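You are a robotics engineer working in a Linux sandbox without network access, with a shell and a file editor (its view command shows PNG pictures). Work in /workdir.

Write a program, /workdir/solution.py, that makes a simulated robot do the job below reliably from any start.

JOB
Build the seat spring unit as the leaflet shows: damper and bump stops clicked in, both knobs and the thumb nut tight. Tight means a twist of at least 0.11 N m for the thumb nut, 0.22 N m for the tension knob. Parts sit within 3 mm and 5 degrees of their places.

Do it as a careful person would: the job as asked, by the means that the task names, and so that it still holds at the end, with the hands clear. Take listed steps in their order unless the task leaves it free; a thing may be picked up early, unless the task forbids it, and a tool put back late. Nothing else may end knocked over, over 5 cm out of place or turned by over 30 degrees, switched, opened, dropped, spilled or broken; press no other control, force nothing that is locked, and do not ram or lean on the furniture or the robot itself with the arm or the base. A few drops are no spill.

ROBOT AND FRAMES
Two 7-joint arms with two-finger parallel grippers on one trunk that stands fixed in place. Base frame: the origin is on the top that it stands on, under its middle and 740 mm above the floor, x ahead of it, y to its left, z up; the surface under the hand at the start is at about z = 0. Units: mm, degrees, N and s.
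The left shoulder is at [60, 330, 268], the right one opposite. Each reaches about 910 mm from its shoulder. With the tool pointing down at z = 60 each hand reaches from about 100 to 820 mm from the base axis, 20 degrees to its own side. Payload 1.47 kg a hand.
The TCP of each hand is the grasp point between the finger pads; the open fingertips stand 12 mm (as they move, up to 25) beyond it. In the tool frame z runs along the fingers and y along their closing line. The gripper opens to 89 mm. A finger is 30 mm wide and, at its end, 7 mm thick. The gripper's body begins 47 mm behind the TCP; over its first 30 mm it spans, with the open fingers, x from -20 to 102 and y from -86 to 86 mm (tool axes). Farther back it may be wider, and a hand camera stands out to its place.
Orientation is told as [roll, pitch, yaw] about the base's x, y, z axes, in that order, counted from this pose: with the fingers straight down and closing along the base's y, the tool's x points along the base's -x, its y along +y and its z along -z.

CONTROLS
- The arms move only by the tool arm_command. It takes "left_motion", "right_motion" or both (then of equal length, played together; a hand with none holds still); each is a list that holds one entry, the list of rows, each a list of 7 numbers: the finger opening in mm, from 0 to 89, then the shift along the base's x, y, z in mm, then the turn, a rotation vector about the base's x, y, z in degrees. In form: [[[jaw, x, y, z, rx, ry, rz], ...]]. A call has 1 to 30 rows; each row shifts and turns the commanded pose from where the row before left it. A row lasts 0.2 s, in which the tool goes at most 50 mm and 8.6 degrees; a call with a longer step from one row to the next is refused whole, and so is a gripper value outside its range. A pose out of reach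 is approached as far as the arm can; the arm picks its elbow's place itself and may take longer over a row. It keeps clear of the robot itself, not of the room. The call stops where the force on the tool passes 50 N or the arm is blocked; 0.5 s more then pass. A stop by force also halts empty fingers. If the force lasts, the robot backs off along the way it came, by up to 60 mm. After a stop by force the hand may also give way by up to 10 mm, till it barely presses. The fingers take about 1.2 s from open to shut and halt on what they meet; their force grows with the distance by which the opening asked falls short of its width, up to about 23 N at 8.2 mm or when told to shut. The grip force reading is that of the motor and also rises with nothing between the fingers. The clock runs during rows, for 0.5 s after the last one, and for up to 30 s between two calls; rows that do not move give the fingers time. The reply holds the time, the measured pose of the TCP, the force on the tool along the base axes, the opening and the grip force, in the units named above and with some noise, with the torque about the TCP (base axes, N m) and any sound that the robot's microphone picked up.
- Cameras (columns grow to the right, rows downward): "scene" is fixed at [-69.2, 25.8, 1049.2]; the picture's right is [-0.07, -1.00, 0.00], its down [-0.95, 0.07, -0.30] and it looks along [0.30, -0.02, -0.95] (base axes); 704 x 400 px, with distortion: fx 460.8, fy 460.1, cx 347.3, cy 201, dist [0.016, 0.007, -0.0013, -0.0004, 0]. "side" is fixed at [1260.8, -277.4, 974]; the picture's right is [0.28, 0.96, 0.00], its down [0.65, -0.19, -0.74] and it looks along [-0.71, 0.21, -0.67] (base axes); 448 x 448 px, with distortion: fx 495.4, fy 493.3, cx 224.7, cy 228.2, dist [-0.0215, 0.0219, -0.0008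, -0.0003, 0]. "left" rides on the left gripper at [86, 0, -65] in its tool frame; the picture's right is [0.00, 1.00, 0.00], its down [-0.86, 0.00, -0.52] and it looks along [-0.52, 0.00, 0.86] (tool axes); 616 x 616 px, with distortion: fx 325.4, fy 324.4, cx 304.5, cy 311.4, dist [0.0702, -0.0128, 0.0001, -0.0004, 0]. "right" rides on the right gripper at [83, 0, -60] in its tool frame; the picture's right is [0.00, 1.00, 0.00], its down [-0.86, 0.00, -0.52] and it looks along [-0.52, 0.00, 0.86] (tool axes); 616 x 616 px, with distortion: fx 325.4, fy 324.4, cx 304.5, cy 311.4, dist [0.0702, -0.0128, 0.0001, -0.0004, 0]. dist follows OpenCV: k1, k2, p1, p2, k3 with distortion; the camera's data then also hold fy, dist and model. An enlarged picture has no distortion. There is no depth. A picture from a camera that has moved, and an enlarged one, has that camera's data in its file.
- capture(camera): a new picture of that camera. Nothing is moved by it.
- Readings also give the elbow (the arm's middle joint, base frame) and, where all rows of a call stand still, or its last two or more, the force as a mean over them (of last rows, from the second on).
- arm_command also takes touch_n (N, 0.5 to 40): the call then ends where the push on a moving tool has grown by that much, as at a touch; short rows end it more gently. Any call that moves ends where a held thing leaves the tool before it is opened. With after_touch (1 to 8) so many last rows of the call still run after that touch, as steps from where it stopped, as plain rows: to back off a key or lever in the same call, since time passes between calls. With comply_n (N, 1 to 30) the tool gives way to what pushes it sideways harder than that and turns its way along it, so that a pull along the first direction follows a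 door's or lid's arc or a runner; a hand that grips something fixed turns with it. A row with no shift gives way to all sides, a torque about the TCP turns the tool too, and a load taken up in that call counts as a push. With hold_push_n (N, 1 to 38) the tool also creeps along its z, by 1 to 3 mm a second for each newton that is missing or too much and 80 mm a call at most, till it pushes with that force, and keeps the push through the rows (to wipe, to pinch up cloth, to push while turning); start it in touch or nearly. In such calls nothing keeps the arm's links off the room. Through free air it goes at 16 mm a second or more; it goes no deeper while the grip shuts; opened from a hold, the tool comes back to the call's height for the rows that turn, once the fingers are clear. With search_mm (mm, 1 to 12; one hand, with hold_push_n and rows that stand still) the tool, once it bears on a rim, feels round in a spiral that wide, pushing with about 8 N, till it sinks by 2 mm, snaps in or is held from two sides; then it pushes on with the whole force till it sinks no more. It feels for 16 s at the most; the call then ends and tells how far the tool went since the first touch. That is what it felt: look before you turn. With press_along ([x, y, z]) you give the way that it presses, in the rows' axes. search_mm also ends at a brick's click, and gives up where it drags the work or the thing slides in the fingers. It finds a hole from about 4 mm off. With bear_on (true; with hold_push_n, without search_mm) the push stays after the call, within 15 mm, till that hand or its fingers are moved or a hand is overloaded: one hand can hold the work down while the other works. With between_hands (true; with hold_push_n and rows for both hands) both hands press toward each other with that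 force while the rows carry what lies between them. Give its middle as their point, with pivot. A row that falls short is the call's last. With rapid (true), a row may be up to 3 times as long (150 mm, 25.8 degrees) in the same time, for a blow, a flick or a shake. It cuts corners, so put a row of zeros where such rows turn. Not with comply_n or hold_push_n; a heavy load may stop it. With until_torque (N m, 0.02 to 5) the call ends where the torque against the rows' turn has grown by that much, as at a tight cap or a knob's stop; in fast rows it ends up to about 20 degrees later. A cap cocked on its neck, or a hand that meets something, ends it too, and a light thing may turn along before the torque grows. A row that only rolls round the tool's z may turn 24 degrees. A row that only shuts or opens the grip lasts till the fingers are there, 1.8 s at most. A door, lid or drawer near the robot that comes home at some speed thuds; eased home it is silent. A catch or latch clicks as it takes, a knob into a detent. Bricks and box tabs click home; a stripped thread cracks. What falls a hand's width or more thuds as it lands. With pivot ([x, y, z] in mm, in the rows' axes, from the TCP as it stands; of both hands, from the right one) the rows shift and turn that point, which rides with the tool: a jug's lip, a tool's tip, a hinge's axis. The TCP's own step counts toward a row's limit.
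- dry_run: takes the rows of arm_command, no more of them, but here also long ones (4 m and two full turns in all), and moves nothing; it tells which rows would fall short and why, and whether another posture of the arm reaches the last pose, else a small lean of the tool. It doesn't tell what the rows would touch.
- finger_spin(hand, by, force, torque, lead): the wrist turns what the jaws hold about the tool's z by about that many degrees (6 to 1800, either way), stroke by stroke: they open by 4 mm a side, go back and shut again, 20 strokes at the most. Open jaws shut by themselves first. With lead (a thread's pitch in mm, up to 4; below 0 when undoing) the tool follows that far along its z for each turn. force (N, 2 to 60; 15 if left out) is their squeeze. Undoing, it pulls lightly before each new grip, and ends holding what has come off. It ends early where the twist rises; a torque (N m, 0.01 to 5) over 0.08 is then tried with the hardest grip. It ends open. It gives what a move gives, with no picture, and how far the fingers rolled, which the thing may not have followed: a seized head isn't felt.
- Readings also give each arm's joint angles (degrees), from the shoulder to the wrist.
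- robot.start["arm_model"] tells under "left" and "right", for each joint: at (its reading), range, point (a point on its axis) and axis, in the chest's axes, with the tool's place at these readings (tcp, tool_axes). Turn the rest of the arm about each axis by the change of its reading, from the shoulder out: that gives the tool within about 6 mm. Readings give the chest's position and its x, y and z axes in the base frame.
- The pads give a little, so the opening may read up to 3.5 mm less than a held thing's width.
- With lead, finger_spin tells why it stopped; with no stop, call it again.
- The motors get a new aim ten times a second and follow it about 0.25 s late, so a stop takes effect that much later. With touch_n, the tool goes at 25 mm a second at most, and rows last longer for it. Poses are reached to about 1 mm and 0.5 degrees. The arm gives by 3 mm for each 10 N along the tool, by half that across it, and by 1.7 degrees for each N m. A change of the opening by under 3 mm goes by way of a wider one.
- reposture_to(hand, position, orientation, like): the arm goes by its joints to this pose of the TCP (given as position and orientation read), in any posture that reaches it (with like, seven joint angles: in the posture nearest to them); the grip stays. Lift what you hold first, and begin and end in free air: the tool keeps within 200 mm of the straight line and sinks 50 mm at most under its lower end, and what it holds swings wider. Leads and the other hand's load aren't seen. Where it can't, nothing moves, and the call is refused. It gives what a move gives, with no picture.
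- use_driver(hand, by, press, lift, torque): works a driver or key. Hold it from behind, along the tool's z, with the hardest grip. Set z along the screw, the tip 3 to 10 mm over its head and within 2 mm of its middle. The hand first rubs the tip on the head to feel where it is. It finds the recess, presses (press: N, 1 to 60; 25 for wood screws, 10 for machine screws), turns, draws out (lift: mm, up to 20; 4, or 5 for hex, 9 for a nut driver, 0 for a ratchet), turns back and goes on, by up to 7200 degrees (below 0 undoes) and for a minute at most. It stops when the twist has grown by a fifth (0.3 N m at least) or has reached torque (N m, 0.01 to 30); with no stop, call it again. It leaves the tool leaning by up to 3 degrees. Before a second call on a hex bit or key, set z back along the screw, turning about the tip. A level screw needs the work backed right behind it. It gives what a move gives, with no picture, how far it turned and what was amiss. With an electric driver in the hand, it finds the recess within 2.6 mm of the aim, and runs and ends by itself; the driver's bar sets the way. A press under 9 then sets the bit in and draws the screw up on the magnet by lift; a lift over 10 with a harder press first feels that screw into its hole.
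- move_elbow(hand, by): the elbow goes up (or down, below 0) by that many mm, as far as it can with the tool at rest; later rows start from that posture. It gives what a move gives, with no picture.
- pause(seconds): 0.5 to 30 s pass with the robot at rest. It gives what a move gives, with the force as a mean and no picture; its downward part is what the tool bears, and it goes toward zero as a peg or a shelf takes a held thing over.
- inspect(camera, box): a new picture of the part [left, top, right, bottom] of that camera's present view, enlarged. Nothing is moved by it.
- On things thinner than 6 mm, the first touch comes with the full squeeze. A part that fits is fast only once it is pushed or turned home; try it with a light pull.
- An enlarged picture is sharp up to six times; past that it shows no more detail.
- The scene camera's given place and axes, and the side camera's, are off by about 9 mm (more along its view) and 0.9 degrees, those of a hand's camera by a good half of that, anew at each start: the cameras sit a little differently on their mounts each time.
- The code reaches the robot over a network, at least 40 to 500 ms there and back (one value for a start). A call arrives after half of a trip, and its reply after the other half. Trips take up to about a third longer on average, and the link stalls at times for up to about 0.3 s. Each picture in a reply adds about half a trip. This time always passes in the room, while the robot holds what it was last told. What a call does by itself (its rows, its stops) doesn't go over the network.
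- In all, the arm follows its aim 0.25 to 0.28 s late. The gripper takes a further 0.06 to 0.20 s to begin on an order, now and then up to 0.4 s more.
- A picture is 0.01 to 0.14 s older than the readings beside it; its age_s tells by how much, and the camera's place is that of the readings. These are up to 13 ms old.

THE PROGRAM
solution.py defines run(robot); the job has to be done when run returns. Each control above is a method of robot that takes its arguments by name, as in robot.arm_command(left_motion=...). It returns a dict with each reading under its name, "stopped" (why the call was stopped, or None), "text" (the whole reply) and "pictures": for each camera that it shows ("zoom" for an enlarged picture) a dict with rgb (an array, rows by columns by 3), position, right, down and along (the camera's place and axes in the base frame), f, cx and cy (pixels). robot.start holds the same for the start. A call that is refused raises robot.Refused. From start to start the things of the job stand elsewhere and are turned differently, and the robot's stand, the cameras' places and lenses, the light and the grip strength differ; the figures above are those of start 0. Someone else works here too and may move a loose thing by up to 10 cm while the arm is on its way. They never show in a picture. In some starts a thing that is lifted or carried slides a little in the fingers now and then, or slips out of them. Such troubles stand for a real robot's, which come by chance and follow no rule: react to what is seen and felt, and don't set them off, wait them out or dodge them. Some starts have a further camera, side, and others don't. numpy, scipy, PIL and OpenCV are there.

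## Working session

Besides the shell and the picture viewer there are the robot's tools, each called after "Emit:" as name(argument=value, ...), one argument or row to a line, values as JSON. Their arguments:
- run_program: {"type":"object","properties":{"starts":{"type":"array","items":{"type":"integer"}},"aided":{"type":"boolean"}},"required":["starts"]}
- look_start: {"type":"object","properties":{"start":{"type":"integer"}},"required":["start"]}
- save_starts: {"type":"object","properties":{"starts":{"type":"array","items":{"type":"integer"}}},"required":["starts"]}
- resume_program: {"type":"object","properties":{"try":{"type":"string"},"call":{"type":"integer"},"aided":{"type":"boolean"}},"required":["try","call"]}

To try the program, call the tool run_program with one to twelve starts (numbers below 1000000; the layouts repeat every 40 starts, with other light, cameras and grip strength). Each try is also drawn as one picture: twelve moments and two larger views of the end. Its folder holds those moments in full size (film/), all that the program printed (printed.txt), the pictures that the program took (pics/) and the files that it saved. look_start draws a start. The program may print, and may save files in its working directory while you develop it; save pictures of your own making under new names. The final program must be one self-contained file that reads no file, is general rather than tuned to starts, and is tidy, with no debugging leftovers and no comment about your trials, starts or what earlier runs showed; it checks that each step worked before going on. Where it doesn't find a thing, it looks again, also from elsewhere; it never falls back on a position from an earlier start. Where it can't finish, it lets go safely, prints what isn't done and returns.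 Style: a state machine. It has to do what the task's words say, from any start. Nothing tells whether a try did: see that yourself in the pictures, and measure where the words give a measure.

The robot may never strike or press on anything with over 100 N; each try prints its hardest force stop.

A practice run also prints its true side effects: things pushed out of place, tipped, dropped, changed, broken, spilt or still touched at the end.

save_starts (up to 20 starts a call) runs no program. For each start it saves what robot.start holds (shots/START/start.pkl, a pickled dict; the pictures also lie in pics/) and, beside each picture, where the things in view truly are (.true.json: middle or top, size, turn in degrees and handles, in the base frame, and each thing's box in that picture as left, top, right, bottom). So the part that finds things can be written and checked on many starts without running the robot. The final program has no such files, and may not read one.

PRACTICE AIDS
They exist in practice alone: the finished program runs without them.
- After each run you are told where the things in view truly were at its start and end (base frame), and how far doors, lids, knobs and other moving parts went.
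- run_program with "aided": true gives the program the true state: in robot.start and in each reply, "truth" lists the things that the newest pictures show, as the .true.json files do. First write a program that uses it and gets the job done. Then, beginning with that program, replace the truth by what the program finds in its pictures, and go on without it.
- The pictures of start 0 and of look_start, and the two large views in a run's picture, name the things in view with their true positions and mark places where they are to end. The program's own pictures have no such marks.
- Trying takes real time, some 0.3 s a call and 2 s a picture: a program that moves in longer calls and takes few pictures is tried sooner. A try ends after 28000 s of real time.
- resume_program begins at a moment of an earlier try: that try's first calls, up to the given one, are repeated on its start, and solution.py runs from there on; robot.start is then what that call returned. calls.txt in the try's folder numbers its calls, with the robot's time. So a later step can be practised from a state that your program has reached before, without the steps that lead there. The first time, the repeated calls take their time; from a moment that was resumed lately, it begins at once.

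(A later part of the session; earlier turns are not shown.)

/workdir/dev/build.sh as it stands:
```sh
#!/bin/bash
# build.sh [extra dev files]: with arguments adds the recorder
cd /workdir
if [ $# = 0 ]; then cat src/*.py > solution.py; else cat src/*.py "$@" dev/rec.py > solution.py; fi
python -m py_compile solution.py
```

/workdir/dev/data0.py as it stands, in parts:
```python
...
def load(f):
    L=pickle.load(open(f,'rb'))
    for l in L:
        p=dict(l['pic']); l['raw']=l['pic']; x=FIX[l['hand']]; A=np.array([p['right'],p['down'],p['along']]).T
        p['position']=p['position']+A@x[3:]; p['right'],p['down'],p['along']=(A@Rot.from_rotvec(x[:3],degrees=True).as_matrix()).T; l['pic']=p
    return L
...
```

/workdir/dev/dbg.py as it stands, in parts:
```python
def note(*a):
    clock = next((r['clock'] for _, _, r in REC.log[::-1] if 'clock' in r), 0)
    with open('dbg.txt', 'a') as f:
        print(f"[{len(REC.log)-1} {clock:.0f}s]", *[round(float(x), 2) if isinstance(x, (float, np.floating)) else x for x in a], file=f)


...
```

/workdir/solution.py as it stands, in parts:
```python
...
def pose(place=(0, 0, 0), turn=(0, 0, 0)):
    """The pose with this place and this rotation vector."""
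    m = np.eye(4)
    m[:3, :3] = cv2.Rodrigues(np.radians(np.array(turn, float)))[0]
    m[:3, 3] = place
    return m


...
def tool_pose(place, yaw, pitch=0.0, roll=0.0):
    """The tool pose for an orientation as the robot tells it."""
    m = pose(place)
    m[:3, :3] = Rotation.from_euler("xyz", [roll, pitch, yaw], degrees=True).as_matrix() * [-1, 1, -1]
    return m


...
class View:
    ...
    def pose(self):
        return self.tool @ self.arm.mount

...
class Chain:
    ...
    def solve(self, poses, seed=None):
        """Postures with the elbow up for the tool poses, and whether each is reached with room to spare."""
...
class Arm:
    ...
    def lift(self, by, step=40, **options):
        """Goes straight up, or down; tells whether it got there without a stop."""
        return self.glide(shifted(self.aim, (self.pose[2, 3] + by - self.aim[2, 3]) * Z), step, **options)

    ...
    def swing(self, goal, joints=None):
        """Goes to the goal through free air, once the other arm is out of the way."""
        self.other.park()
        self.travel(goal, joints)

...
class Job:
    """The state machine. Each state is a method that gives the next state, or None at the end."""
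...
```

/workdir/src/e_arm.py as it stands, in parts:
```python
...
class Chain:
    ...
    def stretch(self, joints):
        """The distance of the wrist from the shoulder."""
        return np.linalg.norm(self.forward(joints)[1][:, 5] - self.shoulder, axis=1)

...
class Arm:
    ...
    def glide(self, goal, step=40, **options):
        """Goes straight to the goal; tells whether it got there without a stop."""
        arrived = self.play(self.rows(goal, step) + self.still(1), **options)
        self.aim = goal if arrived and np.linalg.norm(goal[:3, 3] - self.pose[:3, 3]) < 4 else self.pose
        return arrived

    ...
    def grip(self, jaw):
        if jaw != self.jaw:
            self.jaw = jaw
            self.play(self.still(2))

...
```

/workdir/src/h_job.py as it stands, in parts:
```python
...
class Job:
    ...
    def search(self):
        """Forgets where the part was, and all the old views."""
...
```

```bash
cd /workdir; cat src/d_view.py src/f_find.py | head -420
```

```text
# ---------------------------------------------------------------- pictures

HUES = dict(red=(-12, 12, 0.4), orange=(14, 31, 0.5), wood=(30, 41, 0.3), yellow=(36, 66, 0.5), green=(110, 160, 0.25),
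            blue=(200, 240, 0.3))


class View:
    """A picture from an arm's camera, with the tool's pose at that moment."""

    def __init__(self, picture, arm):
        self.rgb, self.arm, self.tool = np.ascontiguousarray(picture["rgb"]), arm, arm.pose
        self.hand = np.r_[finger_spheres(arm.width), hand_spheres(arm.width)]
        self.focal = np.array([picture["f"], picture.get("fy", picture["f"])])
        self.centre = np.array([picture["cx"], picture["cy"]]) - 0.5
        self.dist = np.array(picture.get("dist", np.zeros(5)), float)
        self.size = np.array(self.rgb.shape[1::-1])

    @property
    def pose(self):
        return self.tool @ self.arm.mount

    @property
    def eye(self):
        return self.pose[:3, 3]

    def behind_hand(self, points):
        """Which of the points the hand hides."""
        eye = self.arm.mount[:3, 3]
        sight, centres = apply(inverse(self.tool), points) - eye, self.hand[:, :3] - eye
        far = np.linalg.norm(sight, axis=1)[:, None]
        along = np.clip(sight @ centres.T / far, 0, far)
        return ((centres ** 2).sum(1) - 2 * along * (sight @ centres.T) / far + along ** 2 < self.hand[:, 3] ** 2).any(1)

    def pixels(self, local):
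        """Where points, given in the camera's frame, lie in the picture."""
        x, y = np.moveaxis(np.clip(local[..., :2] / np.maximum(local[..., 2:], 1e-3), -1.6, 1.6), -1, 0)
        k1, k2, p1, p2, k3 = self.dist
        r = x * x + y * y
        gain = 1 + r * (k1 + r * (k2 + r * k3))
        bent = [x * gain + 2 * p1 * x * y + p2 * (r + 2 * x * x), y * gain + p1 * (r + 2 * y * y) + 2 * p2 * x * y]
        return np.stack(bent, -1) * self.focal + self.centre

    def project(self, points):
        return self.pixels(apply(inverse(self.pose), points))

    def shows(self, pixels, margin=1):
        return ((pixels >= margin) & (pixels <= self.size - 1 - margin)).all(-1)

    def rays(self, pixels):
        matrix = np.array([[self.focal[0], 0, self.centre[0]], [0, self.focal[1], self.centre[1]], [0, 0, 1]])
        flat = cv2.undistortPoints(np.array(pixels, float).reshape(-1, 1, 2), matrix, self.dist)[:, 0]
        return unit(np.c_[flat, np.ones(len(flat))] @ self.pose[:3, :3].T)

    def on_level(self, pixels, height):
        """The points at this height that the pixels show."""
        rays = self.rays(pixels)
        return self.eye + rays * ((height - self.eye[2]) / np.minimum(rays[:, 2:], -0.05))

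    def scale(self, point):
        """Pixels per mm at this point."""
        return self.focal[0] / max(apply(inverse(self.pose), point)[2], 20)

    def worth(self, points):
        """Pixels per mm of the table at these points, in the way in which it is foreshortened."""
        sight = self.eye - points
        return self.focal[0] * sight[..., 2] / (sight ** 2).sum(-1)

    def sees(self, points, things):
        """Which of the points lie in the picture and are hidden neither by the hand nor by one of the things."""
        seen = self.shows(self.project(points), 12) & ~self.behind_hand(points)
        for thing in things:
            seen[seen] = ~thing.hides(points[seen], self.eye)
        return seen

    def silhouette(self, shape, place, mask=None):
        """Marks the pixels that the shape covers."""
        mask = np.zeros(self.rgb.shape[:2], np.uint8) if mask is None else mask
        for hull in shape.hulls:
            local = apply(inverse(self.pose) @ place, hull)
            if (local[:, 2] > 10).sum() > 2:
                corners = cv2.convexHull(np.round(8 * self.pixels(local[local[:, 2] > 10])).astype(np.int32))
                cv2.fillConvexPoly(mask, corners, 1, shift=3)
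        return mask

    def free(self, things=()):
        """Marks the pixels that neither the hand nor one of the things covers."""
        mask = np.zeros(self.rgb.shape[:2], np.uint8)
        for thing in things:
            self.silhouette(thing.shape, thing.pose, mask)
        return (cv2.dilate(mask, np.ones((5, 5))) == 0) & self.past_hand

    def past_hand(self):
        coarse = np.stack(np.meshgrid(*(np.arange(3.5, size, 8) for size in self.size)), -1)
        hidden = self.behind_hand(self.eye + 300 * self.rays(coarse)).reshape(coarse.shape[:2]).astype(np.uint8)
        return cv2.resize(cv2.dilate(hidden, np.ones((3, 3))), tuple(self.size), interpolation=cv2.INTER_NEAREST) == 0

    def hsv(self):
        """Hue, saturation and brightness, with the table's colour as grey of brightness 1."""
        smooth = cv2.GaussianBlur(self.rgb.astype(np.float32), (0, 0), max(0.6, self.focal[0] / 1000))
        hue, saturation, value = cv2.split(cv2.cvtColor(smooth / np.float32(self.arm.white), cv2.COLOR_RGB2HSV))
        table = value[(saturation < 0.05) & (value > 90) & (value < 225) & self.free(self.arm.things)]
        return np.float16([wrap(hue - 150) + 150, saturation, value / (np.median(table) if len(table) > 3000 else 145)])

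    @functools.lru_cache(24)
    def coloured(self, colour):
        """Marks the pixels that have this colour."""
        hue, saturation, value = np.float32(self.hsv)
        if colour == "white":
            return (saturation < 0.25) & (value > 1.2)
        if colour == "black":
            plate_shows = ~self.free([thing for thing in self.arm.things if thing.shape is BASE]) & self.past_hand
            plate_value = np.median(value[plate_shows]) if plate_shows.any() else 0
            return (saturation < 0.25) & (value < np.where(plate_shows, 0.7 * plate_value, 0.62))
        low, high, least = HUES[colour]
        glare = (colour == "yellow") & (self.rgb[..., :2].min(2) > 235) & (saturation > 0.14) & (hue > low) & (hue < 80)
        return glare | (hue > low) & (hue < high) & (saturation > least - 0.2 * (value > 1.45)) & (value > 0.15)

    @functools.lru_cache(8)
    def blurred(self, blur):
        return np.log(cv2.GaussianBlur(self.rgb.astype(np.float32), (0, 0), blur) + 40)

    def sample(self, pixels, blur):
        """The picture's colours at these pixels, on a scale that makes dark and bright edges alike."""
        picture = self.blurred(2 ** (round(2 * np.log2(max(blur, 0.7))) / 2))
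        grid = np.asarray(pixels, np.float32).reshape(len(pixels), -1, 2)
        colours = cv2.remap(picture, grid, None, cv2.INTER_LINEAR, borderMode=cv2.BORDER_REPLICATE)
        return colours.reshape(*pixels.shape[:-1], 3)


class Outline:
    """The edges that a shape shows in one view, and the picture's edges that answer to them."""

    def __init__(self, view, shape, place, screens=(), step=None):
        self.view = view
        self.scale = view.scale(apply(place, shape.middle))
        edges = shape.edges(apply(inverse(place), view.eye), step or max(shape.radius / 45, 1.5 / self.scale))
        points = apply(place, edges[:, :3])
        pixels = view.project(points)
        along = view.project(points + 0.2 * edges[:, 3:] @ place[:3, :3].T) - pixels
        keep = view.shows(pixels, 3) & ~view.behind_hand(points)
        for screen in screens:
            keep[keep] = ~screen.hides(points[keep], view.eye)
        self.share_seen = keep.mean() if len(keep) else 0.0
        self.points, self.pixels, self.normals = edges[keep, :3], pixels[keep], unit(along[keep, ::-1] * [1, -1])

    def contrast(self, pixels, blur):
        """How strongly the colour changes across the model's edges, if they lay at these pixels (0 to 1)."""
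        across = self.normals[:, None] * max(blur, 0.8)
        change = self.view.sample(pixels + across, blur) - self.view.sample(pixels - across, blur)
        change = np.linalg.norm(change, axis=-1)
        return change / (change + 0.2)

    def best_shift(self, reach):
        """The shift in the picture, of up to so many mm, that lays the outline on the most edges."""
        shift, span = np.zeros(2), reach * self.scale
        while True:
            pitch = max(span / 10, 0.5)
            steps = np.arange(-span, span + 1e-6, pitch)
            tries = shift + np.stack(np.meshgrid(steps, steps), -1).reshape(-1, 2)
            shift = tries[self.contrast(self.pixels[:, None] + tries, 0.6 * pitch).mean(0).argmax()]
            span = 2 * pitch
            if pitch < max(0.3 * self.scale, 0.6):
                return shift

    def match(self, reach):
        """Finds for each point the likeliest edge within so many mm; gives its offset and its strength."""
        span = max(reach * self.scale, 2.5)
        steps = np.linspace(-span, span, 25)
        blur = max(span / 10, 0.1 * self.scale)
        strength = self.contrast(self.pixels[:, None] + steps[:, None] * self.normals[:, None], blur)
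        before, here, after = strength[:, :-2], strength[:, 1:-1], strength[:, 2:]
        worth = here * (here >= before) * (here > after) * np.exp(-1.5 * (steps[1:-1] / span) ** 2)
        best = np.arange(len(worth)), worth.argmax(1)
        bend = np.minimum(before[best] - 2 * here[best] + after[best], -1e-6)
        nudge = np.clip(0.5 * (before[best] - after[best]) / bend, -0.5, 0.5)
        return steps[1:-1][best[1]] + nudge * (steps[1] - steps[0]), here[best] * (worth[best] > 0)


def align(views, shape, model, spread, reaches, screens=(), start=0.0):
    """Fits parameters so that the shape's edges lie on those in the views.

    model(x, view) gives the shape's pose. `spread` tells how far each parameter may be from its start. Gives the
    parameters and how well the edges are borne out, from 0 to 1.
    """
    spread = np.array(spread, float)
    start = start + 0 * spread
    x, support = start.copy(), 0.0
    for reach in reaches:
        found = []
        for view in views:
            outline = Outline(view, shape, model(x, view), screens)
            if len(outline.points) >= 8:
                found.append((outline, *outline.match(reach)))
        if not found:
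            return x, 0.0

        def misses(x):
            parts = []
            for outline, offset, _ in found:
                pixels = outline.view.project(apply(model(x, outline.view), outline.points))
                parts.append((((pixels - outline.pixels) * outline.normals).sum(1) - offset) / outline.scale)
            return np.concatenate(parts)

        strength = np.concatenate([s for _, _, s in found])
        grain = np.concatenate([np.full(len(s), 0.08 + 0.3 / o.scale) for o, _, s in found])
        miss = misses(x)
        slopes = np.stack([(misses(x + 1e-3 * d) - miss) / 1e-3 for d in np.diag(spread)], 1)
        change = np.zeros(len(x))
        for width in np.geomspace(1, 0.25, 6) * reach:
            left = miss + slopes @ change
            weight = strength ** 2 / (1 + (left / np.maximum(width, grain)) ** 2) ** 2 / grain ** 2
            change = -np.linalg.solve((slopes.T * weight) @ slopes + np.eye(len(x)),
                                      (slopes.T * weight) @ miss + (x - start) / spread)
        x = x + change * spread
        support = float(np.mean((abs(miss + slopes @ change) < 2.5 * grain) * np.minimum(strength / 0.25, 1)))
    return x, support


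# ---------------------------------------------------------------- finding things

CELL = 3
GRID = np.stack(np.meshgrid(np.arange(-120, 1104, CELL), np.arange(-950, 958, CELL)), -1).astype(float)
COARSE_GRID = cv2.resize(GRID, None, fx=0.25, fy=0.25, interpolation=cv2.INTER_AREA)


def level(x):
    """The pose of a thing that stands at x[0], x[1] on the table and is turned by x[2]."""
    return pose([x[0], x[1], 0], x[2] * Z)


def on_grid(measure, height):
    """A smooth measure of the grid's points at this height."""
    coarse = measure(np.dstack([COARSE_GRID, np.full(COARSE_GRID.shape[:2], height)]))
    return cv2.resize(np.float32(coarse), GRID.shape[1::-1])


def from_above(view, layer, free, height):
    """A layer of the picture as it lies on the grid at this height, and where the view shows the grid."""
    pixels = on_grid(view.project, height)
    return [cv2.remap(image.astype(np.float32), pixels, None, cv2.INTER_LINEAR) for image in (layer, free)]


def stencil(weigh, reach, yaw):
    """Weights on the grid's cells round a thing with this yaw; weigh(points) tells them in its own frame."""
    steps = np.arange(-(reach // CELL), reach // CELL + 1) * CELL
    points = np.stack(np.meshgrid(steps, steps, [0.0]), -1).reshape(-1, 3)
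    return weigh(apply(pose(turn=-yaw * Z), points)).reshape(len(steps), -1).astype(np.float32)


def peaks(scores, yaws, count, apart):
    """The best few (score, x, y, yaw) from one score map for each yaw."""
    best, found = np.max(scores, 0), []
    for _ in range(count):
        cell = np.unravel_index(best.argmax(), best.shape)
        found.append((best[cell], *GRID[cell], yaws[np.argmax([score[cell] for score in scores])]))
        best[np.linalg.norm(GRID - GRID[cell], axis=2) < apart] = -np.inf
    return found


def base_pattern(points):
    """How bright the base looks from above: a dark plate with a bright ring between two labels."""
    x, y = abs(points[:, :2].T)
    bright = ((x < 35) & (abs(y - 38) < 6.5)) | (abs(np.hypot(x, y) - 16) < 3)
    pattern = np.where(bright, 2.0, np.where((x < 140) & (y < 50), -1, 1)) * ((x < 158) & (y < 68))
    return (pattern - pattern.sum() / (pattern != 0).sum() * (pattern != 0)) / abs(pattern).sum()


def fit_base(view, guess, reach):
    """The base's pose in one view, with its height left free to take up the camera's error, and its support."""
    middle = apply(guess, PLATE_TOP * Z)
    outline = Outline(view, BASE, guess)
    if outline.share_seen < 0.5:
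        return guess, 0.0
    guess = shifted(guess, view.on_level([view.project(middle) + outline.best_shift(reach)], PLATE_TOP)[0] - middle)
    x, support = align([view], BASE, lambda x, _: shifted(guess, x[:3]) @ pose(turn=x[3:]), [15, 15, 15, 0.6, 0.6, 3],
                       [10, 8, 6, 4, 3, 2, 1.5])
    return shifted(guess, x[:3]) @ pose(turn=x[3:]), support


def find_base(views):
    """The base's likeliest pose, or None."""
    yaws, found = np.arange(0, 180, 6), []
    stencils = [stencil(base_pattern, 172, yaw) for yaw in yaws]
    for view in views:
        brightness = np.log(view.rgb.mean(2) + 20)
        plan, seen = from_above(view, np.clip(brightness - np.median(brightness[view.free()]), -0.6, 0.4), view.free(), 12)
        for _, *x in peaks([cv2.filter2D(plan * seen, -1, weights) for weights in stencils], yaws, 2, 60):
            found.append((fit_base(view, level(x), 6)[1], level(x)))
    support, place = max(found, key=lambda pair: pair[0])
    return place if support > 0.5 else None


def calibrate(arm, views, base):
    """Corrects the arm's camera mount and colour from views of the base; gives the base's pose and the support."""
    seen = [(view, *fit_base(view, base, 25)) for view in views]
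    seen = [(view, place) for view, place, support in seen if support > 0.45]
    if not seen:
        return base, 0.0
    slopes = np.vstack([np.c_[np.eye(3, 2), -view.pose[:3, :3]] for view, _ in seen] + [np.c_[np.zeros((3, 2)), 0.15 * np.eye(3)]])
    misses = np.concatenate([place[:3, 3] - base[:3, 3] for _, place in seen] + [np.zeros(3)])
    coarse = np.linalg.lstsq(slopes, misses, rcond=None)[0]
    turn = np.median([wrap(bearing(place[:, 0]) - bearing(base[:, 0])) for _, place in seen])
    mount = arm.mount @ pose(coarse[2:])
    arm.mount = mount

    def model(x, view):
        return view.pose @ inverse(view.tool @ mount @ pose(x[3:6], x[6:9])) @ base @ level(x)

    x, support = align([view for view, _ in seen], BASE, model, [5, 5, 1, 5, 5, 5, 0.6, 0.6, 0.6], [5, 4, 3, 2, 1.5, 1, 0.7],
                       start=np.r_[coarse[:2] @ base[:2, :2], turn, np.zeros(6)])
    arm.mount, base = mount @ pose(x[3:6], x[6:9]), base @ level(x)
    around = apply(base, np.c_[plate(330, 150, 50), np.zeros(8)])
    around = np.vstack([np.linspace(a, b, 15) for a, b in zip(around, np.roll(around, 1, 0))])
    colours = np.vstack([np.exp(view.sample(view.project(around)[view.shows(view.project(around)) & ~view.behind_hand(around)], 2)) - 40
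                         for view, _ in seen])
    arm.white = np.median(colours / colours[:, 1:2], 0)
    return base, support


def refit_base(view, base, unit_parts, things):
    """The base's pose in this view: near where it was or, if it does not fit there, wherever it has been pushed."""
    fixed = [thing for thing in things if thing not in unit_parts]

    def fit(guess, spread, reaches):
        riders = [Thing(t.name, t.shape, guess @ inverse(base) @ t.pose) for t in unit_parts if t.shape is not BASE]
        return refine([view], BASE, guess, fixed + riders, spread, reaches)

    place, support = fit(base, [2, 2, 0, 0, 0, 0.3], [3, 2, 1.2, 0.8])
    if support < 0.8:
        farther = fit(base, [5, 5, 0, 0, 0, 2], [9, 7, 5, 3, 2, 1.2, 0.8])
        place, support = farther if farther[1] > support + 0.1 else (place, support)
    note("base support", support)
    if support > 0.5:
        return place
    guesses = [slid(view, BASE, base @ pose(turn=yaw * Z), fixed, reach) for yaw in range(-30, 31, 3) for reach in (25, 110)]
    guesses = sorted(guesses, key=lambda pair: -pair[1])[:5]
    place, support = max((fit(guess, [6, 6, 0, 0, 0, 3], [8, 5, 3, 2, 1.2, 0.8]) for guess, _ in guesses), key=lambda pair: pair[1])
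    return place if support > 0.6 else base


def leaflet_pose(base, x):
    """The leaflet's pose, told from the base: on which side, how far off, how far along and how much turned."""
    return base @ pose(turn=x[0] * Z) @ level(x[1:]) @ pose(turn=90 * X)


def find_leaflet(views, base):
    """The pose of the leaflet, which stands beside the base and faces it, or None."""
    corners = BOARD.solids[0].outline
    rim = np.vstack([line_points(a, b, 20) for a, b in zip(corners, np.roll(corners, -1, 0))])
    outward = rim[:, :1:-1] * [1, -1]
    bands = [apply(BOARD_IN_LEAFLET, np.c_[rim[:, :2] + out * outward, 0 * rim[:, 0]]) for out in (-7, 12, -50)]
    pick = functools.partial(cv2.remap, map2=None, interpolation=cv2.INTER_NEAREST)

    def likeliest(*ranges):
        """Bright paper inside the rim and print farther in speak for a pose."""
        tries = np.array(list(itertools.product(*ranges)))
        places = np.array([leaflet_pose(base, x) for x in tries])
        points, total, count = [placed(places, band) for band in bands], 0, 0
        for view in views:
            grey, free = np.log(view.rgb.mean(2).astype(np.float32) + 20), np.float32(view.free())
            paper = cv2.blur(cv2.dilate(grey, np.ones((3, 3))), (3, 3))
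            printed = cv2.blur(np.minimum(cv2.dilate(grey, np.ones((7, 7))) - grey, 0.4), (21, 21))
            inner, outer, deep = (np.float32(view.project(band)) for band in points)
            seen = pick(free, inner) * pick(free, outer)
            step = np.clip(pick(paper, inner) - pick(paper, outer), -0.25, 0.25)
            total, count = total + (seen * (step + pick(printed, deep))).sum(1), count + seen.sum(1)
        return tries[(total / (count + 40)).argmax()]

    side, *x = likeliest((90, -90), range(60, 260, 14), range(-200, 201, 25), range(-28, 29, 7))
    side, *x = likeliest([side], *(middle + step * np.arange(-4, 5) for middle, step in zip(x, (6, 10, 3))))
    x, support = align(views, BOARD, lambda x, _: leaflet_pose(base, [side, *x]) @ BOARD_IN_LEAFLET, [10, 10, 4],
                       [14, 10, 7, 5, 3], start=np.array(x))
    return leaflet_pose(base, [side, *x]) if support > 0.3 else None


def colour_map(views, colour, height, things):
    """For each cell of the grid, how much the views show this colour there; steep, close views count most."""
    total = count = np.zeros(GRID.shape[:2], np.float32)
    for view in views:
        free, weight = view.free(things), on_grid(view.worth, 0) ** 5
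        layer, seen = from_above(view, view.coloured(colour) & free, free, height)
        total, count = total + weight * layer, count + weight * seen
    return total / np.maximum(count, 0.3 ** 5)


def spots(views, shape, colour, things, yaws=(0,), count=6):
    """Where patches of this colour lie that are about as large as the shape, as (score, x, y, yaw)."""
    height = shape.high[2] if colour == "white" else min(0.6 * shape.high[2], 40)

    def weigh(points):
        gap = np.min([shape.distance(points + z * Z, 15) for z in np.linspace(1, shape.high[2] - 1, 5)], 0)
        inside, ring = gap < 0.5, (gap > 5) & (gap < 14) & (np.linalg.norm(points, axis=1) > shape.high[1])
        return inside / inside.sum() - 0.7 * ring / ring.sum()

    layer = colour_map(views, colour, height, things)
    scores = [cv2.filter2D(layer, -1, stencil(weigh, np.hypot(*shape.high[:2]) + 15, yaw)) for yaw in yaws]
    return [spot for spot in peaks(scores, yaws, count, shape.high[1] + 10) if spot[0] > 0.1]


def overlap(views, shape, place, colour, things):
    """How well the shape covers the patch of this colour that it lies on, from 0 to 1."""
    both = bare = beside = 0.0
    points, middle = apply(place, shape.spheres[::3, :3]), apply(place, shape.middle)
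    higher = [Thing(thing.name, piece, thing.pose) for thing in things for piece in thing.shape.pieces
              if apply(thing.pose, piece.corners)[:, 2].max() > middle[2] + 2]
    for view in views:
        scale = view.scale(middle)
        inside, patch = view.silhouette(shape, place), view.coloured(colour)
        around = (cv2.dilate(inside, np.ones((int(20 * scale) + 1,) * 2)) > inside) & view.free(things)
        front = [thing for thing in higher if thing.hides(points, view.eye).any()]
        inside = (inside > 0) & view.free(front)
        both += (inside & patch).sum() / scale ** 2
        bare += (inside & ~patch).sum() / scale ** 2
        beside += (around & patch).sum() / scale ** 2
    share = 0.4 if colour == "white" else 0.6 if shape is DAMPER.shape else 1  # of the thing that shows its colour
    return both / (max(both, share * (both + bare), 200) + beside)
```

```bash
cd /workdir; cp -r src src_run017
cat > dev/probe_foot.py <<'E'

import pickle
def run(robot):
    J = Job(robot); out = []
    for a in J.arms: a.lift(max(0, 380 - a.pose[2, 3]))
    L, R = J.arms
    def probe(arm, tool, axis, way, tag):
        (q,), (fine,) = arm.chain.solve(tool[None])
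        if not fine: out.append((tag, None, 'unreach')); return
        try: arm.swing(tool, q)
        except Trouble as t: out.append((tag, None, str(t)[:80])); return
        for jaw in (42,):
          for z in (12, 40, 100):
            p0 = arm.pose[:3, 3]; pts = [np.r_[p0[:2], z]] + [np.r_[axis + r * way, z] for r in (150, 130, 120, 110, 100, 90, 80, 70)]
            rows = [[jaw, *d.tolist(), 0, 0, 0] for d in np.diff(np.r_[[p0], pts], axis=0)]
            try: t = robot.dry_run(**{arm.name + '_motion': [rows]})['text']
            except robot.Refused as e: t = 'REF ' + str(e)
            out.append((tag, z, t))
    axis = L.chain.shoulder[:2]
    for az in (45, -20, -60):
        way = np.array([np.cos(np.radians(az)), np.sin(np.radians(az))])
        for lean in (0, 20, 40, 60):
            for yaw in (180, 90):
                base = tool_pose((0, 0, 0), az + yaw)
                tool = pose(np.r_[axis + 230 * way, 230]) @ pose(turn=lean * np.r_[-way[1], way[0], 0]) @ base
                probe(L, tool, axis, way, ('own', az, lean, yaw))
    for az in (45, -20, -60):
        way = np.array([np.cos(np.radians(az)), np.sin(np.radians(az))])
        for lean, laz in ((0, 0), (30, -60), (55, -60), (55, -30)):
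            lw = np.array([np.cos(np.radians(laz)), np.sin(np.radians(laz))])
            tool = pose(np.r_[axis + 230 * way * [1, 0.3], 200]) @ pose(turn=lean * np.r_[-lw[1], lw[0], 0]) @ tool_pose((0, 0, 0), laz + 180)
            probe(R, tool, axis, way, ('other', az, lean, laz))
    pickle.dump(out, open('probe.pkl', 'wb'))
E
dev/build.sh dev/dbg.py dev/probe_foot.py; tail -5 solution.py | cut -c1-100; cat dev/skip.py
```

```text
    REC = rec = _Rec(robot); t = _tm.time()
    try: _run(rec)
    except Exception as e: note(_tb.format_exc()[-900:]); print('CRASH', repr(e)[:100])
    finally:
        _pk.dump(rec.log, open('log.pkl', 'wb')); print('calls', len(rec.log), 'real', round(_tm.tim


def _skip(self):
    self.part.fast = self.part.home = True; self.attempts = 0
    self.plan.arm.lift(self.plan.pick.rise)
    return self.choose
_skip.__name__ = 'tighten'
Job.tighten = _skip
```

Emit:
run_program(
  starts=[26],
)

```text
start 26: the program ran to its end; ended at 125 s after 148 calls; force stops 0; side effects: none; picture: runs/018_start26/film.png
truly, at the start (base frame, mm): spring unit base middle [414.0, 66.0, 64.0], turned -91.0 degrees; seat bracket middle [256.0, 48.0, 24.0], turned 81.0 degrees; rubber buffer middle [213.0, -217.0, 6.0], turned 62.0 degrees; spring cup middle [311.0, 297.0, 10.0], turned 156.0 degrees; coil spring middle [542.0, 356.0, 36.0], turned -151.0 degrees; guide bush middle [291.0, -300.0, 14.0], turned 118.0 degrees; spring cup middle [210.0, 377.0, 10.0], turned 40.0 degrees; coil spring middle [351.0, 387.0, 36.0], turned 55.0 degrees; guide bush middle [267.0, -391.0, 14.0], turned 63.0 degrees; damper middle [481.0, -228.0, 55.0], turned -91.0 degrees; thumb nut middle [501.0, -4.0, 9.0], turned -178.0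 degrees; bump stop middle [238.0, -130.0, 24.0], turned 5.0 degrees; tension knob middle [470.0, -358.0, 12.0], turned -122.0 degrees; bump stop middle [150.0, -37.0, 24.0], turned 96.0 degrees; tension knob middle [350.0, -150.0, 12.0], turned 38.0 degrees; parts rack middle [456.0, -172.0, 9.0], turned -91.0 degrees
truly, at the end (base frame, mm): spring unit base middle [414.0, 66.0, 64.0], turned -91.0 degrees; seat bracket middle [256.0, 48.0, 24.0], turned 81.0 degrees; rubber buffer middle [213.0, -217.0, 6.0], turned 62.0 degrees; spring cup middle [311.0, 297.0, 10.0], turned 156.0 degrees; coil spring middle [542.0, 356.0, 36.0], turned -151.0 degrees; guide bush middle [291.0, -300.0, 14.0], turned 118.0 degrees; spring cup middle [210.0, 377.0, 10.0], turned 40.0 degrees; coil spring middle [351.0, 387.0, 36.0], turned 55.0 degrees; guide bush middle [267.0, -391.0, 14.0], turned 63.0 degrees; damper middle [481.0, -228.0, 55.0], turned -91.0 degrees; thumb nut middle [501.0, -4.0, 9.0], turned -178.0 degrees; bump stop middle [238.0, -130.0, 24.0], turned 5.0 degrees; tension knob middle [470.0, -358.0, 12.0], turned -122.0 degrees; bump stop middle [150.0, -37.0, 24.0], turned 96.0 degrees; tension knob middle [350.0, -150.0, 12.0], turned 38.0 degrees; bracket rest middle [249.0, 93.0, 6.0], turned -94.0 degrees
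calls 149 real 78 cpu 2 MB 97 began 14:12:27
```

```bash
cd /workdir; python - <<'E'
import pickle,re
out=pickle.load(open('runs/018_start26/probe.pkl','rb'))
print(out[0][2][:1200])
rs=[230,150,130,120,110,100,90,80,70]
for tag,z,t in out:
    m=re.findall(r'row (\d+): ([^;]*); short by ([\d.]+) mm',t)
    print(tag,z, [(rs[int(a)-1],b[-14:],c) for a,b,c in m][:2] if m else t[:80].replace('\n',' '))
E
```

```text
left hand would fall short: row 2, 3, 4, 5, 6, 7, 8, 9 (row 2: the arm would meet the robot's body; short by 30.0 mm and 0.0 degrees; no clear posture reaches the last pose from here)
('own', 45, 0, 180) 12 [(150, "e robot's body", '30.0')]
('own', 45, 0, 180) 40 [(150, ' the shoulder)', '21.0')]
('own', 45, 0, 180) 100 [(130, ' the shoulder)', '10.0')]
('own', 45, 0, 90) 12 [(150, "e robot's body", '28.0')]
('own', 45, 0, 90) 40 [(150, ' the shoulder)', '21.0')]
('own', 45, 0, 90) 100 [(150, "e robot's body", '7.0')]
('own', 45, 20, 180) 12 [(90, "e robot's body", '6.0')]
('own', 45, 20, 180) 40 [(90, "e robot's body", '6.0')]
('own', 45, 20, 180) 100 [(90, "e robot's body", '4.0')]
('own', 45, 20, 90) 12 [(130, "e robot's body", '7.0')]
('own', 45, 20, 90) 40 [(130, "e robot's body", '4.0')]
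('own', 45, 20, 90) 100 [(120, "e robot's body", '8.0')]
('own', 45, 40, 180) 12 [(70, "e robot's body", '4.0')]
('own', 45, 40, 180) 40 [(80, "e robot's body", '10.0')]
('own', 45, 40, 180) 100 [(70, "e robot's body", '8.0')]
('own', 45, 40, 90) 12 [(120, "e robot's body", '6.0')]
('own', 45, 40, 90) 40 [(120, "e robot's body", '7.0')]
('own', 45, 40, 90) 100 [(110, "e robot's body", '10.0')]
('own', 45, 60, 180) 12 every row is in reach
('own', 45, 60, 180) 40 [(80, "e robot's body", '10.0')]
('own', 45, 60, 180) 100 [(70, "e robot's body", '9.0')]
('own', 45, 60, 90) 12 [(110, "e robot's body", '6.0')]
('own', 45, 60, 90) 40 [(110, "e robot's body", '7.0')]
('own', 45, 60, 90) 100 [(100, "e robot's body", '9.0')]
('own', -20, 0, 180) 12 [(150, ' the shoulder)', '29.0')]
('own', -20, 0, 180) 40 [(150, ' the shoulder)', '30.0')]
('own', -20, 0, 180) 100 [(130, ' the shoulder)', '11.0')]
('own', -20, 0, 90) 12 [(150, ' the shoulder)', '27.0')]
('own', -20, 0, 90) 40 [(150, ' the shoulder)', '22.0')]
('own', -20, 0, 90) 100 [(150, "e robot's body", '9.0')]
('own', -20, 20, 180) 12 [(90, "e robot's body", '6.0')]
('own', -20, 20, 180) 40 [(90, "e robot's body", '6.0')]
('own', -20, 20, 180) 100 [(90, "e robot's body", '5.0')]
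('own', -20, 20, 90) 12 [(130, "e robot's body", '11.0')]
('own', -20, 20, 90) 40 [(130, "e robot's body", '11.0')]
('own', -20, 20, 90) 100 [(120, "e robot's body", '9.0')]
('own', -20, 40, 180) 12 [(70, "e robot's body", '4.0')]
('own', -20, 40, 180) 40 [(80, "e robot's body", '11.0')]
('own', -20, 40, 180) 100 [(70, "e robot's body", '8.0')]
('own', -20, 40, 90) 12 [(120, "e robot's body", '11.0')]
('own', -20, 40, 90) 40 [(120, "e robot's body", '12.0')]
('own', -20, 40, 90) 100 [(110, "e robot's body", '10.0')]
('own', -20, 60, 180) 12 every row is in reach
('own', -20, 60, 180) 40 [(80, "e robot's body", '8.0')]
('own', -20, 60, 180) 100 [(70, "e robot's body", '8.0')]
('own', -20, 60, 90) 12 [(110, "e robot's body", '10.0')]
('own', -20, 60, 90) 40 [(110, "e robot's body", '10.0')]
('own', -20, 60, 90) 100 [(100, "e robot's body", '8.0')]
('own', -60, 0, 180) 12 [(150, ' the shoulder)', '29.0')]
('own', -60, 0, 180) 40 [(150, ' the shoulder)', '28.0')]
('own', -60, 0, 180) 100 [(130, ' the shoulder)', '12.0')]
('own', -60, 0, 90) 12 [(150, ' the shoulder)', '29.0')]
('own', -60, 0, 90) 40 [(150, ' the shoulder)', '28.0')]
('own', -60, 0, 90) 100 [(150, "e robot's body", '4.0')]
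('own', -60, 20, 180) 12 [(80, ' the shoulder)', '10.0')]
('own', -60, 20, 180) 40 [(80, "e robot's body", '9.0')]
('own', -60, 20, 180) 100 [(90, "e robot's body", '5.0')]
('own', -60, 20, 90) 12 [(130, "e robot's body", '4.0')]
('own', -60, 20, 90) 40 [(130, "e robot's body", '5.0')]
('own', -60, 20, 90) 100 [(120, "e robot's body", '10.0')]
('own', -60, 40, 180) 12 every row is in reach
('own', -60, 40, 180) 40 [(80, "e robot's body", '9.0')]
('own', -60, 40, 180) 100 [(70, "e robot's body", '6.0')]
('own', -60, 40, 90) 12 [(120, "e robot's body", '4.0')]
('own', -60, 40, 90) 40 [(120, "e robot's body", '3.0')]
('own', -60, 40, 90) 100 [(100, "e robot's body", '12.0')]
('own', -60, 60, 180) 12 every row is in reach
('own', -60, 60, 180) 40 [(80, "e robot's body", '7.0')]
('own', -60, 60, 180) 100 [(70, "e robot's body", '7.0')]
('own', -60, 60, 90) 12 [(100, "e robot's body", '13.0')]
('own', -60, 60, 90) 40 [(100, "e robot's body", '13.0')]
('own', -60, 60, 90) 100 [(90, "e robot's body", '12.0')]
('other', 45, 0, 0) None unreach
('other', 45, 30, -60) None reposture_to was refused: it found no way there; nothing moved
('other', 45, 55, -60) None reposture_to was refused: it found no way there; nothing moved
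('other', 45, 55, -30) 12 [(150, 'm is stretched', '30.0')]
('other', 45, 55, -30) 40 [(150, 'm is stretched', '18.0')]
('other', 45, 55, -30) 100 [(120, "e robot's body", '9.0')]
('other', -20, 0, 0) 12 [(150, ' the other arm', '42.0')]
('other', -20, 0, 0) 40 [(150, ' the other arm', '44.0')]
('other', -20, 0, 0) 100 [(150, ' the other arm', '46.0')]
('other', -20, 30, -60) 12 [(100, "e robot's body", '6.0')]
('other', -20, 30, -60) 40 [(120, "e robot's body", '5.0')]
('other', -20, 30, -60) 100 [(110, ' the other arm', '11.0')]
('other', -20, 55, -60) 12 [(90, "e robot's body", '5.0')]
('other', -20, 55, -60) 40 [(110, "e robot's body", '12.0')]
('other', -20, 55, -60) 100 [(100, "e robot's body", '10.0')]
('other', -20, 55, -30) 12 every row is in reach
('other', -20, 55, -30) 40 [(80, "e robot's body", '11.0')]
('other', -20, 55, -30) 100 [(70, "e robot's body", '8.0')]
('other', -60, 0, 0) None reposture_to was refused: it found no way there; nothing moved
('other', -60, 30, -60) None reposture_to was refused: it found no way there; nothing moved
('other', -60, 55, -60) 12 every row is in reach
('other', -60, 55, -60) 40 [(80, "e robot's body", '8.0')]
('other', -60, 55, -60) 100 [(70, "e robot's body", '6.0')]
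('other', -60, 55, -30) 12 [(80, "e robot's body", '11.0')]
('other', -60, 55, -30) 40 [(110, "e robot's body", '5.0')]
('other', -60, 55, -30) 100 [(100, "e robot's body", '4.0')]
```

```bash
cd /workdir; cat > dev/probe_foot.py <<'E'

import pickle, re
def run(robot):
    J = Job(robot); out = []
    for a in J.arms: a.lift(max(0, 380 - a.pose[2, 3]))
    L, R = J.arms
    def short(t):
        m = re.search(r'\(row.*?degrees', t); return m.group(0)[:90] if m else 'ok'
    def dry(arm, rows):
        return short(robot.dry_run(**{arm.name + '_motion': [[[42, *r, 0, 0, 0] for r in rows]]})['text'])
    axis = L.chain.shoulder[:2]
    def at(az, r, z, lean, yaw=180):
        way = np.array([np.cos(np.radians(az)), np.sin(np.radians(az))])
        return pose(np.r_[axis + r * way, z]) @ pose(turn=lean * np.r_[-way[1], way[0], 0]) @ tool_pose((0, 0, 0), az + yaw)
    def show(tag): note(tag, L.pose[:3, 3], np.degrees(L.joints), 'stretch', L.chain.stretch(L.joints[None])[0], short(L.text))
    note(np.degrees(L.chain.limits).T)
    L.grip(42)
    for az in (45, 0):
      for lean in (38, 24, 52):
        try:
            L.swing(at(az, 200, 150, lean)); show('far')
            L.glide(at(az, 200, 104, lean))
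            for r in (130, 110, 100, 90): L.glide(at(az, r, 104, lean)); show(('in', az, lean, r))
            L.glide(at(az, 100, 104, lean)); note('dry down', dry(L, [(0, 0, -20)] * 3))
            L.glide(at(az, 100, 60, lean)); show('down')
            L.glide(at(az, 200, 150, lean))
            L.swing(at(az, 100, 130, lean)); show('hover'); note('dry down', dry(L, [(0, 0, -20)] * 4))
            L.glide(at(az, 100, 60, lean)); show('down')
            L.glide(at(az, 200, 150, lean))
        except Trouble as t: note(az, lean, str(t)[:100])
E
dev/build.sh dev/dbg.py dev/probe_foot.py
```

```text
(no output)
```

Emit:
run_program(
  starts=[26],
)

```text
start 26: the program ran to its end; ended at 92 s after 90 calls; force stops 0; side effects: none; picture: runs/019_start26/film.png
truly, at the start (base frame, mm): spring unit base middle [414.0, 66.0, 64.0], turned -91.0 degrees; seat bracket middle [256.0, 48.0, 24.0], turned 81.0 degrees; rubber buffer middle [213.0, -217.0, 6.0], turned 62.0 degrees; spring cup middle [311.0, 297.0, 10.0], turned 156.0 degrees; coil spring middle [542.0, 356.0, 36.0], turned -151.0 degrees; guide bush middle [291.0, -300.0, 14.0], turned 118.0 degrees; spring cup middle [210.0, 377.0, 10.0], turned 40.0 degrees; coil spring middle [351.0, 387.0, 36.0], turned 55.0 degrees; guide bush middle [267.0, -391.0, 14.0], turned 63.0 degrees; damper middle [481.0, -228.0, 55.0], turned -91.0 degrees; thumb nut middle [501.0, -4.0, 9.0], turned -178.0 degrees; bump stop middle [238.0, -130.0, 24.0], turned 5.0 degrees; tension knob middle [470.0, -358.0, 12.0], turned -122.0 degrees; bump stop middle [150.0, -37.0, 24.0], turned 96.0 degrees; tension knob middle [350.0, -150.0, 12.0], turned 38.0 degrees; parts rack middle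 [456.0, -172.0, 9.0], turned -91.0 degrees
truly, at the end (base frame, mm): spring unit base middle [414.0, 66.0, 64.0], turned -91.0 degrees; seat bracket middle [256.0, 48.0, 24.0], turned 81.0 degrees; rubber buffer middle [213.0, -217.0, 6.0], turned 62.0 degrees; spring cup middle [311.0, 297.0, 10.0], turned 156.0 degrees; coil spring middle [542.0, 356.0, 36.0], turned -151.0 degrees; guide bush middle [291.0, -300.0, 14.0], turned 118.0 degrees; spring cup middle [210.0, 377.0, 10.0], turned 40.0 degrees; coil spring middle [351.0, 387.0, 36.0], turned 55.0 degrees; guide bush middle [267.0, -391.0, 14.0], turned 63.0 degrees; damper middle [481.0, -228.0, 55.0], turned -91.0 degrees; thumb nut middle [501.0, -4.0, 9.0], turned -178.0 degrees; bump stop middle [238.0, -130.0, 24.0], turned 5.0 degrees; tension knob middle [470.0, -358.0, 12.0], turned -122.0 degrees; bump stop middle [150.0, -37.0, 24.0], turned 96.0 degrees; tension knob middle [350.0, -150.0, 12.0], turned 38.0 degrees; bracket rest middle [249.0, 93.0, 6.0], turned -94.0 degrees
calls 91 real 41 cpu 1 MB 96 began 14:15:14
```

```bash
cd /workdir; cat runs/019_start26/dbg.txt | sed -E 's/ +/ /g' | cut -c1-210
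```

```text
[2 3s] [[-175. -116. -175. -3. -175. -95. -175.]
 [ 175. 118. 175. 181. 175. 178. 175.]]
[7 13s] far [201.4 471.1 149.9] [-45.8 -12.4 0.8 145. 0.2 85.7 -0.2] stretch 317.58 ok
[9 15s] ('in', 45, 38, 130) [154.9 421.4 102.1] [-44.8 -20.6 0.3 161.5 0.5 76.7 0.5] stretch 234.79 ok
[10 16s] ('in', 45, 38, 110) [141.7 407.4 101.9] [-44.7 -25.1 0.2 165. 0.6 77.8 0.6] stretch 216.74 ok
[11 17s] ('in', 45, 38, 100) [131.7 399.5 105.7] [-44.6 -28.5 0. 166.7 0.2 79.9 0. ] stretch 207.94 ok
[12 18s] ('in', 45, 38, 90) [128.3 397.6 105.7] [-44.8 -29.6 -0.1 167.4 0. 80.2 -0.1] stretch 204.31 (row 1: the arm would meet the robot's body; short by 6.0 mm and 0.0 degrees
[14 19s] dry down (row 1: the arm would meet the robot's body; short by 18.0 mm and 0.0 degrees
[15 20s] down [130.9 400.7 104.5] [-45. -28.1 -0.3 166.7 0. 79.5 0.1] stretch 207.94 (row 1: the arm would meet the robot's body; short by 22.0 mm and 0.0 degrees
[17 22s] hover [131.2 400.4 130.1] [-43.9 -32.6 -1. 164.7 -0.3 86. 0.3] stretch 218.3 ok
[18 22s] dry down (row 2: the arm would meet the robot's body; short by 14.0 mm and 0.0 degrees
[19 23s] down [131.3 399.9 103.9] [-43.7 -28.1 -1.1 166.8 -0.3 79.5 0.4] stretch 207.42 (row 1: the arm would meet the robot's body; short by 9.0 mm and 0.0 degrees
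[21 26s] far [201.6 471. 150.5] [-43.2 -27.8 -1.7 154.9 -0.6 76.6 0.8] stretch 268.44 ok
[23 28s] ('in', 45, 24, 130) [150.8 421.8 103.4] [-43.3 -40.8 -2.3 171.4 -1.4 73.1 1. ] stretch 183.54 ok
[24 29s] ('in', 45, 24, 110) [137. 408.3 102.6] [-43.4 -47.1 -2.3 174.6 -1.5 76.4 1.1] stretch 166.93 ok
[25 30s] ('in', 45, 24, 100) [131.1 403.2 102.8] [-43.6 -50.2 -2.3 175.8 -1.6 78.2 1. ] stretch 160.72 ok
[26 31s] ('in', 45, 24, 90) [131.3 403.4 102.9] [-43.6 -50.1 -2.3 175.7 -1.6 78.2 1. ] stretch 161.23 (row 1: the arm would meet the robot's body; short by 11.0 mm and 0.0 degrees
[28 32s] dry down ok
[29 33s] down [134.4 402.1 60.5] [-42.9 -40. -2.4 179.3 -1.4 64.5 1.5] stretch 142.69 ok
[31 36s] hover [130.6 400.7 130. ] [-44.6 -54.6 -0.5 172.9 -0.3 85.5 0.3] stretch 175.75 ok
[32 36s] dry down (row 2: the arm would meet the robot's body; short by 17.0 mm and 0.0 degrees
[33 37s] down [128.8 401.5 109.3] [-44.9 -52.1 -1. 175.5 -0.8 80.5 0. ] stretch 162.27 (row 1: the arm would meet the robot's body; short by 13.0 mm and 0.0 degrees
[35 40s] far [201.6 471.1 149.7] [-43.4 1. -1.5 136.2 0. 94.8 0.2] stretch 359.53 ok
[37 42s] ('in', 45, 52, 130) [151. 423.9 102.7] [-43. -4.3 -2.4 152.3 -0.4 83.9 0.1] stretch 281.52 ok
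[38 43s] ('in', 45, 52, 110) [136.7 409.5 102.7] [-42.9 -7.9 -2.5 156.2 -0.5 83.6 0.3] stretch 261.86 ok
[39 44s] ('in', 45, 52, 100) [129.7 401.5 102.5] [-42.8 -9.8 -2.4 158.2 -0.5 83.5 0.4] stretch 251.69 ok
[40 44s] ('in', 45, 52, 90) [129.7 400.5 102.7] [-42.8 -10. -2.4 158.4 -0.4 83.5 0.5] stretch 250.67 (row 1: the arm would meet the robot's body; short by 8.0 mm and 0.0 degrees
[42 45s] dry down (row 1: the arm would meet the robot's body; short by 17.0 mm and 0.0 degrees
[43 46s] down [130.6 400.3 101.6] [-42.6 -9.6 -2.3 158.3 -0.2 83.3 0.6] stretch 251.18 (row 1: the arm would meet the robot's body; short by 20.0 mm and 0.0 degrees
[45 49s] hover [130.4 400.7 130. ] [-41.9 -14.8 -3.2 156.9 -0.5 89.9 0.9] stretch 258.31 ok
[46 49s] dry down (row 2: the arm would meet the robot's body; short by 11.0 mm and 0.0 degrees
[47 50s] down [130.9 400.5 100.8] [-41.6 -9. -3.4 158. -0.3 83.2 0.7] stretch 252.71 (row 1: the arm would meet the robot's body; short by 4.0 mm and 0.0 degrees
[49 53s] far [260.1 329.1 149.5] [ -0.1 -12.4 0.3 145. 0. 85.6 0.1] stretch 317.58 ok
[51 55s] ('in', 0, 38, 130) [190.2 330. 105.4] [ -0.3 -21.2 0.2 161.4 0.1 77.8 0. ] stretch 235.31 ok
[52 56s] ('in', 0, 38, 110) [170.2 330.8 104.4] [ -0.4 -25.7 0.2 165. 0. 78.7 -0.1] stretch 216.74 ok
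[53 58s] ('in', 0, 38, 100) [160. 330. 105.] [ 47.4 -42.2 -52.1 165.6 -22.6 85.5 25.6] stretch 213.63 ok
[54 59s] ('in', 0, 38, 90) [160.1 330. 105. ] [ 47.4 -42.2 -52.1 165.6 -22.5 85.5 25.5] stretch 213.63 (row 1: the arm would meet the robot's body; short by 10.0 mm and 0.0 degrees
[56 60s] dry down (row 1: the arm would meet the robot's body; short by 20.0 mm and 0.0 degrees
[57 60s] down [160.1 330. 105. ] [ 47.4 -42.2 -52.1 165.6 -22.5 85.5 25.5] stretch 213.63 (row 1: the arm would meet the robot's body; short by 22.0 mm and 0.0 degrees
[59 64s] hover [159.9 330.2 129.9] [ -0.2 -32.6 0.1 164.7 0. 86. 0.1] stretch 218.3 ok
[60 64s] dry down (row 2: the arm would meet the robot's body; short by 15.0 mm and 0.0 degrees
[61 65s] down [158.8 329.2 105.9] [ 0.1 -28.4 0.1 166.7 0.2 80.1 0.3] stretch 207.94 (row 1: the arm would meet the robot's body; short by 10.0 mm and 0.0 degrees
[63 67s] far [260.1 330. 149.7] [ 0.1 -27.2 0.2 154.7 -0.1 76.7 0.2] stretch 269.45 ok
[65 69s] ('in', 0, 24, 130) [187.5 328.8 104.9] [ 0.3 -41.4 0.2 171.5 0.2 73.8 0.2] stretch 183.02 ok
[66 70s] ('in', 0, 24, 110) [169.1 329.7 104.3] [ 0.2 -47.5 0.1 174.5 0.1 76.9 0. ] stretch 167.45 ok
[67 71s] ('in', 0, 24, 100) [164.1 330. 104.5] [ 0.1 -49.5 0.1 175.3 0. 78.1 0. ] stretch 163.3 (row 1: the arm would meet the robot's body; short by 5.0 mm and 0.0 degrees
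[68 72s] ('in', 0, 24, 90) [164.2 330. 104.5] [ 0.1 -49.4 0.1 175.3 0. 78. 0. ] stretch 163.3 (row 1: the arm would meet the robot's body; short by 14.0 mm and 0.0 degrees
[70 73s] dry down (row 1: the arm would meet the robot's body; short by 20.0 mm and 0.0 degrees
[71 74s] down [164.2 330. 104.5] [ 0.1 -49.4 0.1 175.3 0. 78. 0. ] stretch 163.3 (row 1: the arm would meet the robot's body; short by 23.0 mm and 0.0 degrees
[73 76s] hover [159.3 330.6 129.9] [ -0.2 -54.8 0. 173. 0. 85.6 0.1] stretch 175.23 ok
[74 76s] dry down (row 2: the arm would meet the robot's body; short by 17.0 mm and 0.0 degrees
[75 77s] down [160. 330.6 109.3] [ -0.3 -51.7 -0.1 175.3 -0.1 80.3 0. ] stretch 163.3 (row 1: the arm would meet the robot's body; short by 15.0 mm and 0.0 degrees
[77 80s] far [260.3 330.2 149.9] [ 0. 1. 0.1 136.1 -0.1 94.8 -0.1] stretch 360.0 ok
[79 82s] ('in', 0, 52, 130) [189. 327.8 102.3] [ 0.2 -4.5 0.3 152.5 0.2 83.8 0.2] stretch 280.52 ok
[80 83s] ('in', 0, 52, 110) [170.2 328.6 103.2] [ 0.2 -8.2 0.3 156.3 0.2 83.7 0.1] stretch 261.35 ok
[81 84s] ('in', 0, 52, 100) [160.2 329.8 103.9] [ 0.1 -10.1 0.1 158.2 0. 83.8 0. ] stretch 251.69 ok
[82 85s] ('in', 0, 52, 90) [160.3 329.7 103.9] [ 0.1 -10.1 0.1 158.1 0. 83.8 0. ] stretch 252.2 (row 1: the arm would meet the robot's body; short by 11.0 mm and 0.0 degrees
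[84 86s] dry down (row 1: the arm would meet the robot's body; short by 19.0 mm and 0.0 degrees
[85 86s] down [159.5 330.1 103.8] [ -0.1 -9.7 0. 158. 0. 83.9 0.3] stretch 252.71 (row 1: the arm would meet the robot's body; short by 23.0 mm and 0.0 degrees
[87 89s] hover [160. 329.4 129.5] [ 0.1 -14.9 0.2 157. 0. 89.7 0. ] stretch 257.8 ok
[88 89s] dry down (row 2: the arm would meet the robot's body; short by 14.0 mm and 0.0 degrees
[89 90s] down [159.6 330.9 105.4] [ 0. -10.4 0. 158.1 -0.2 84.2 -0.1] stretch 252.2 (row 1: the arm would meet the robot's body; short by 10.0 mm and 0.0 degrees
```

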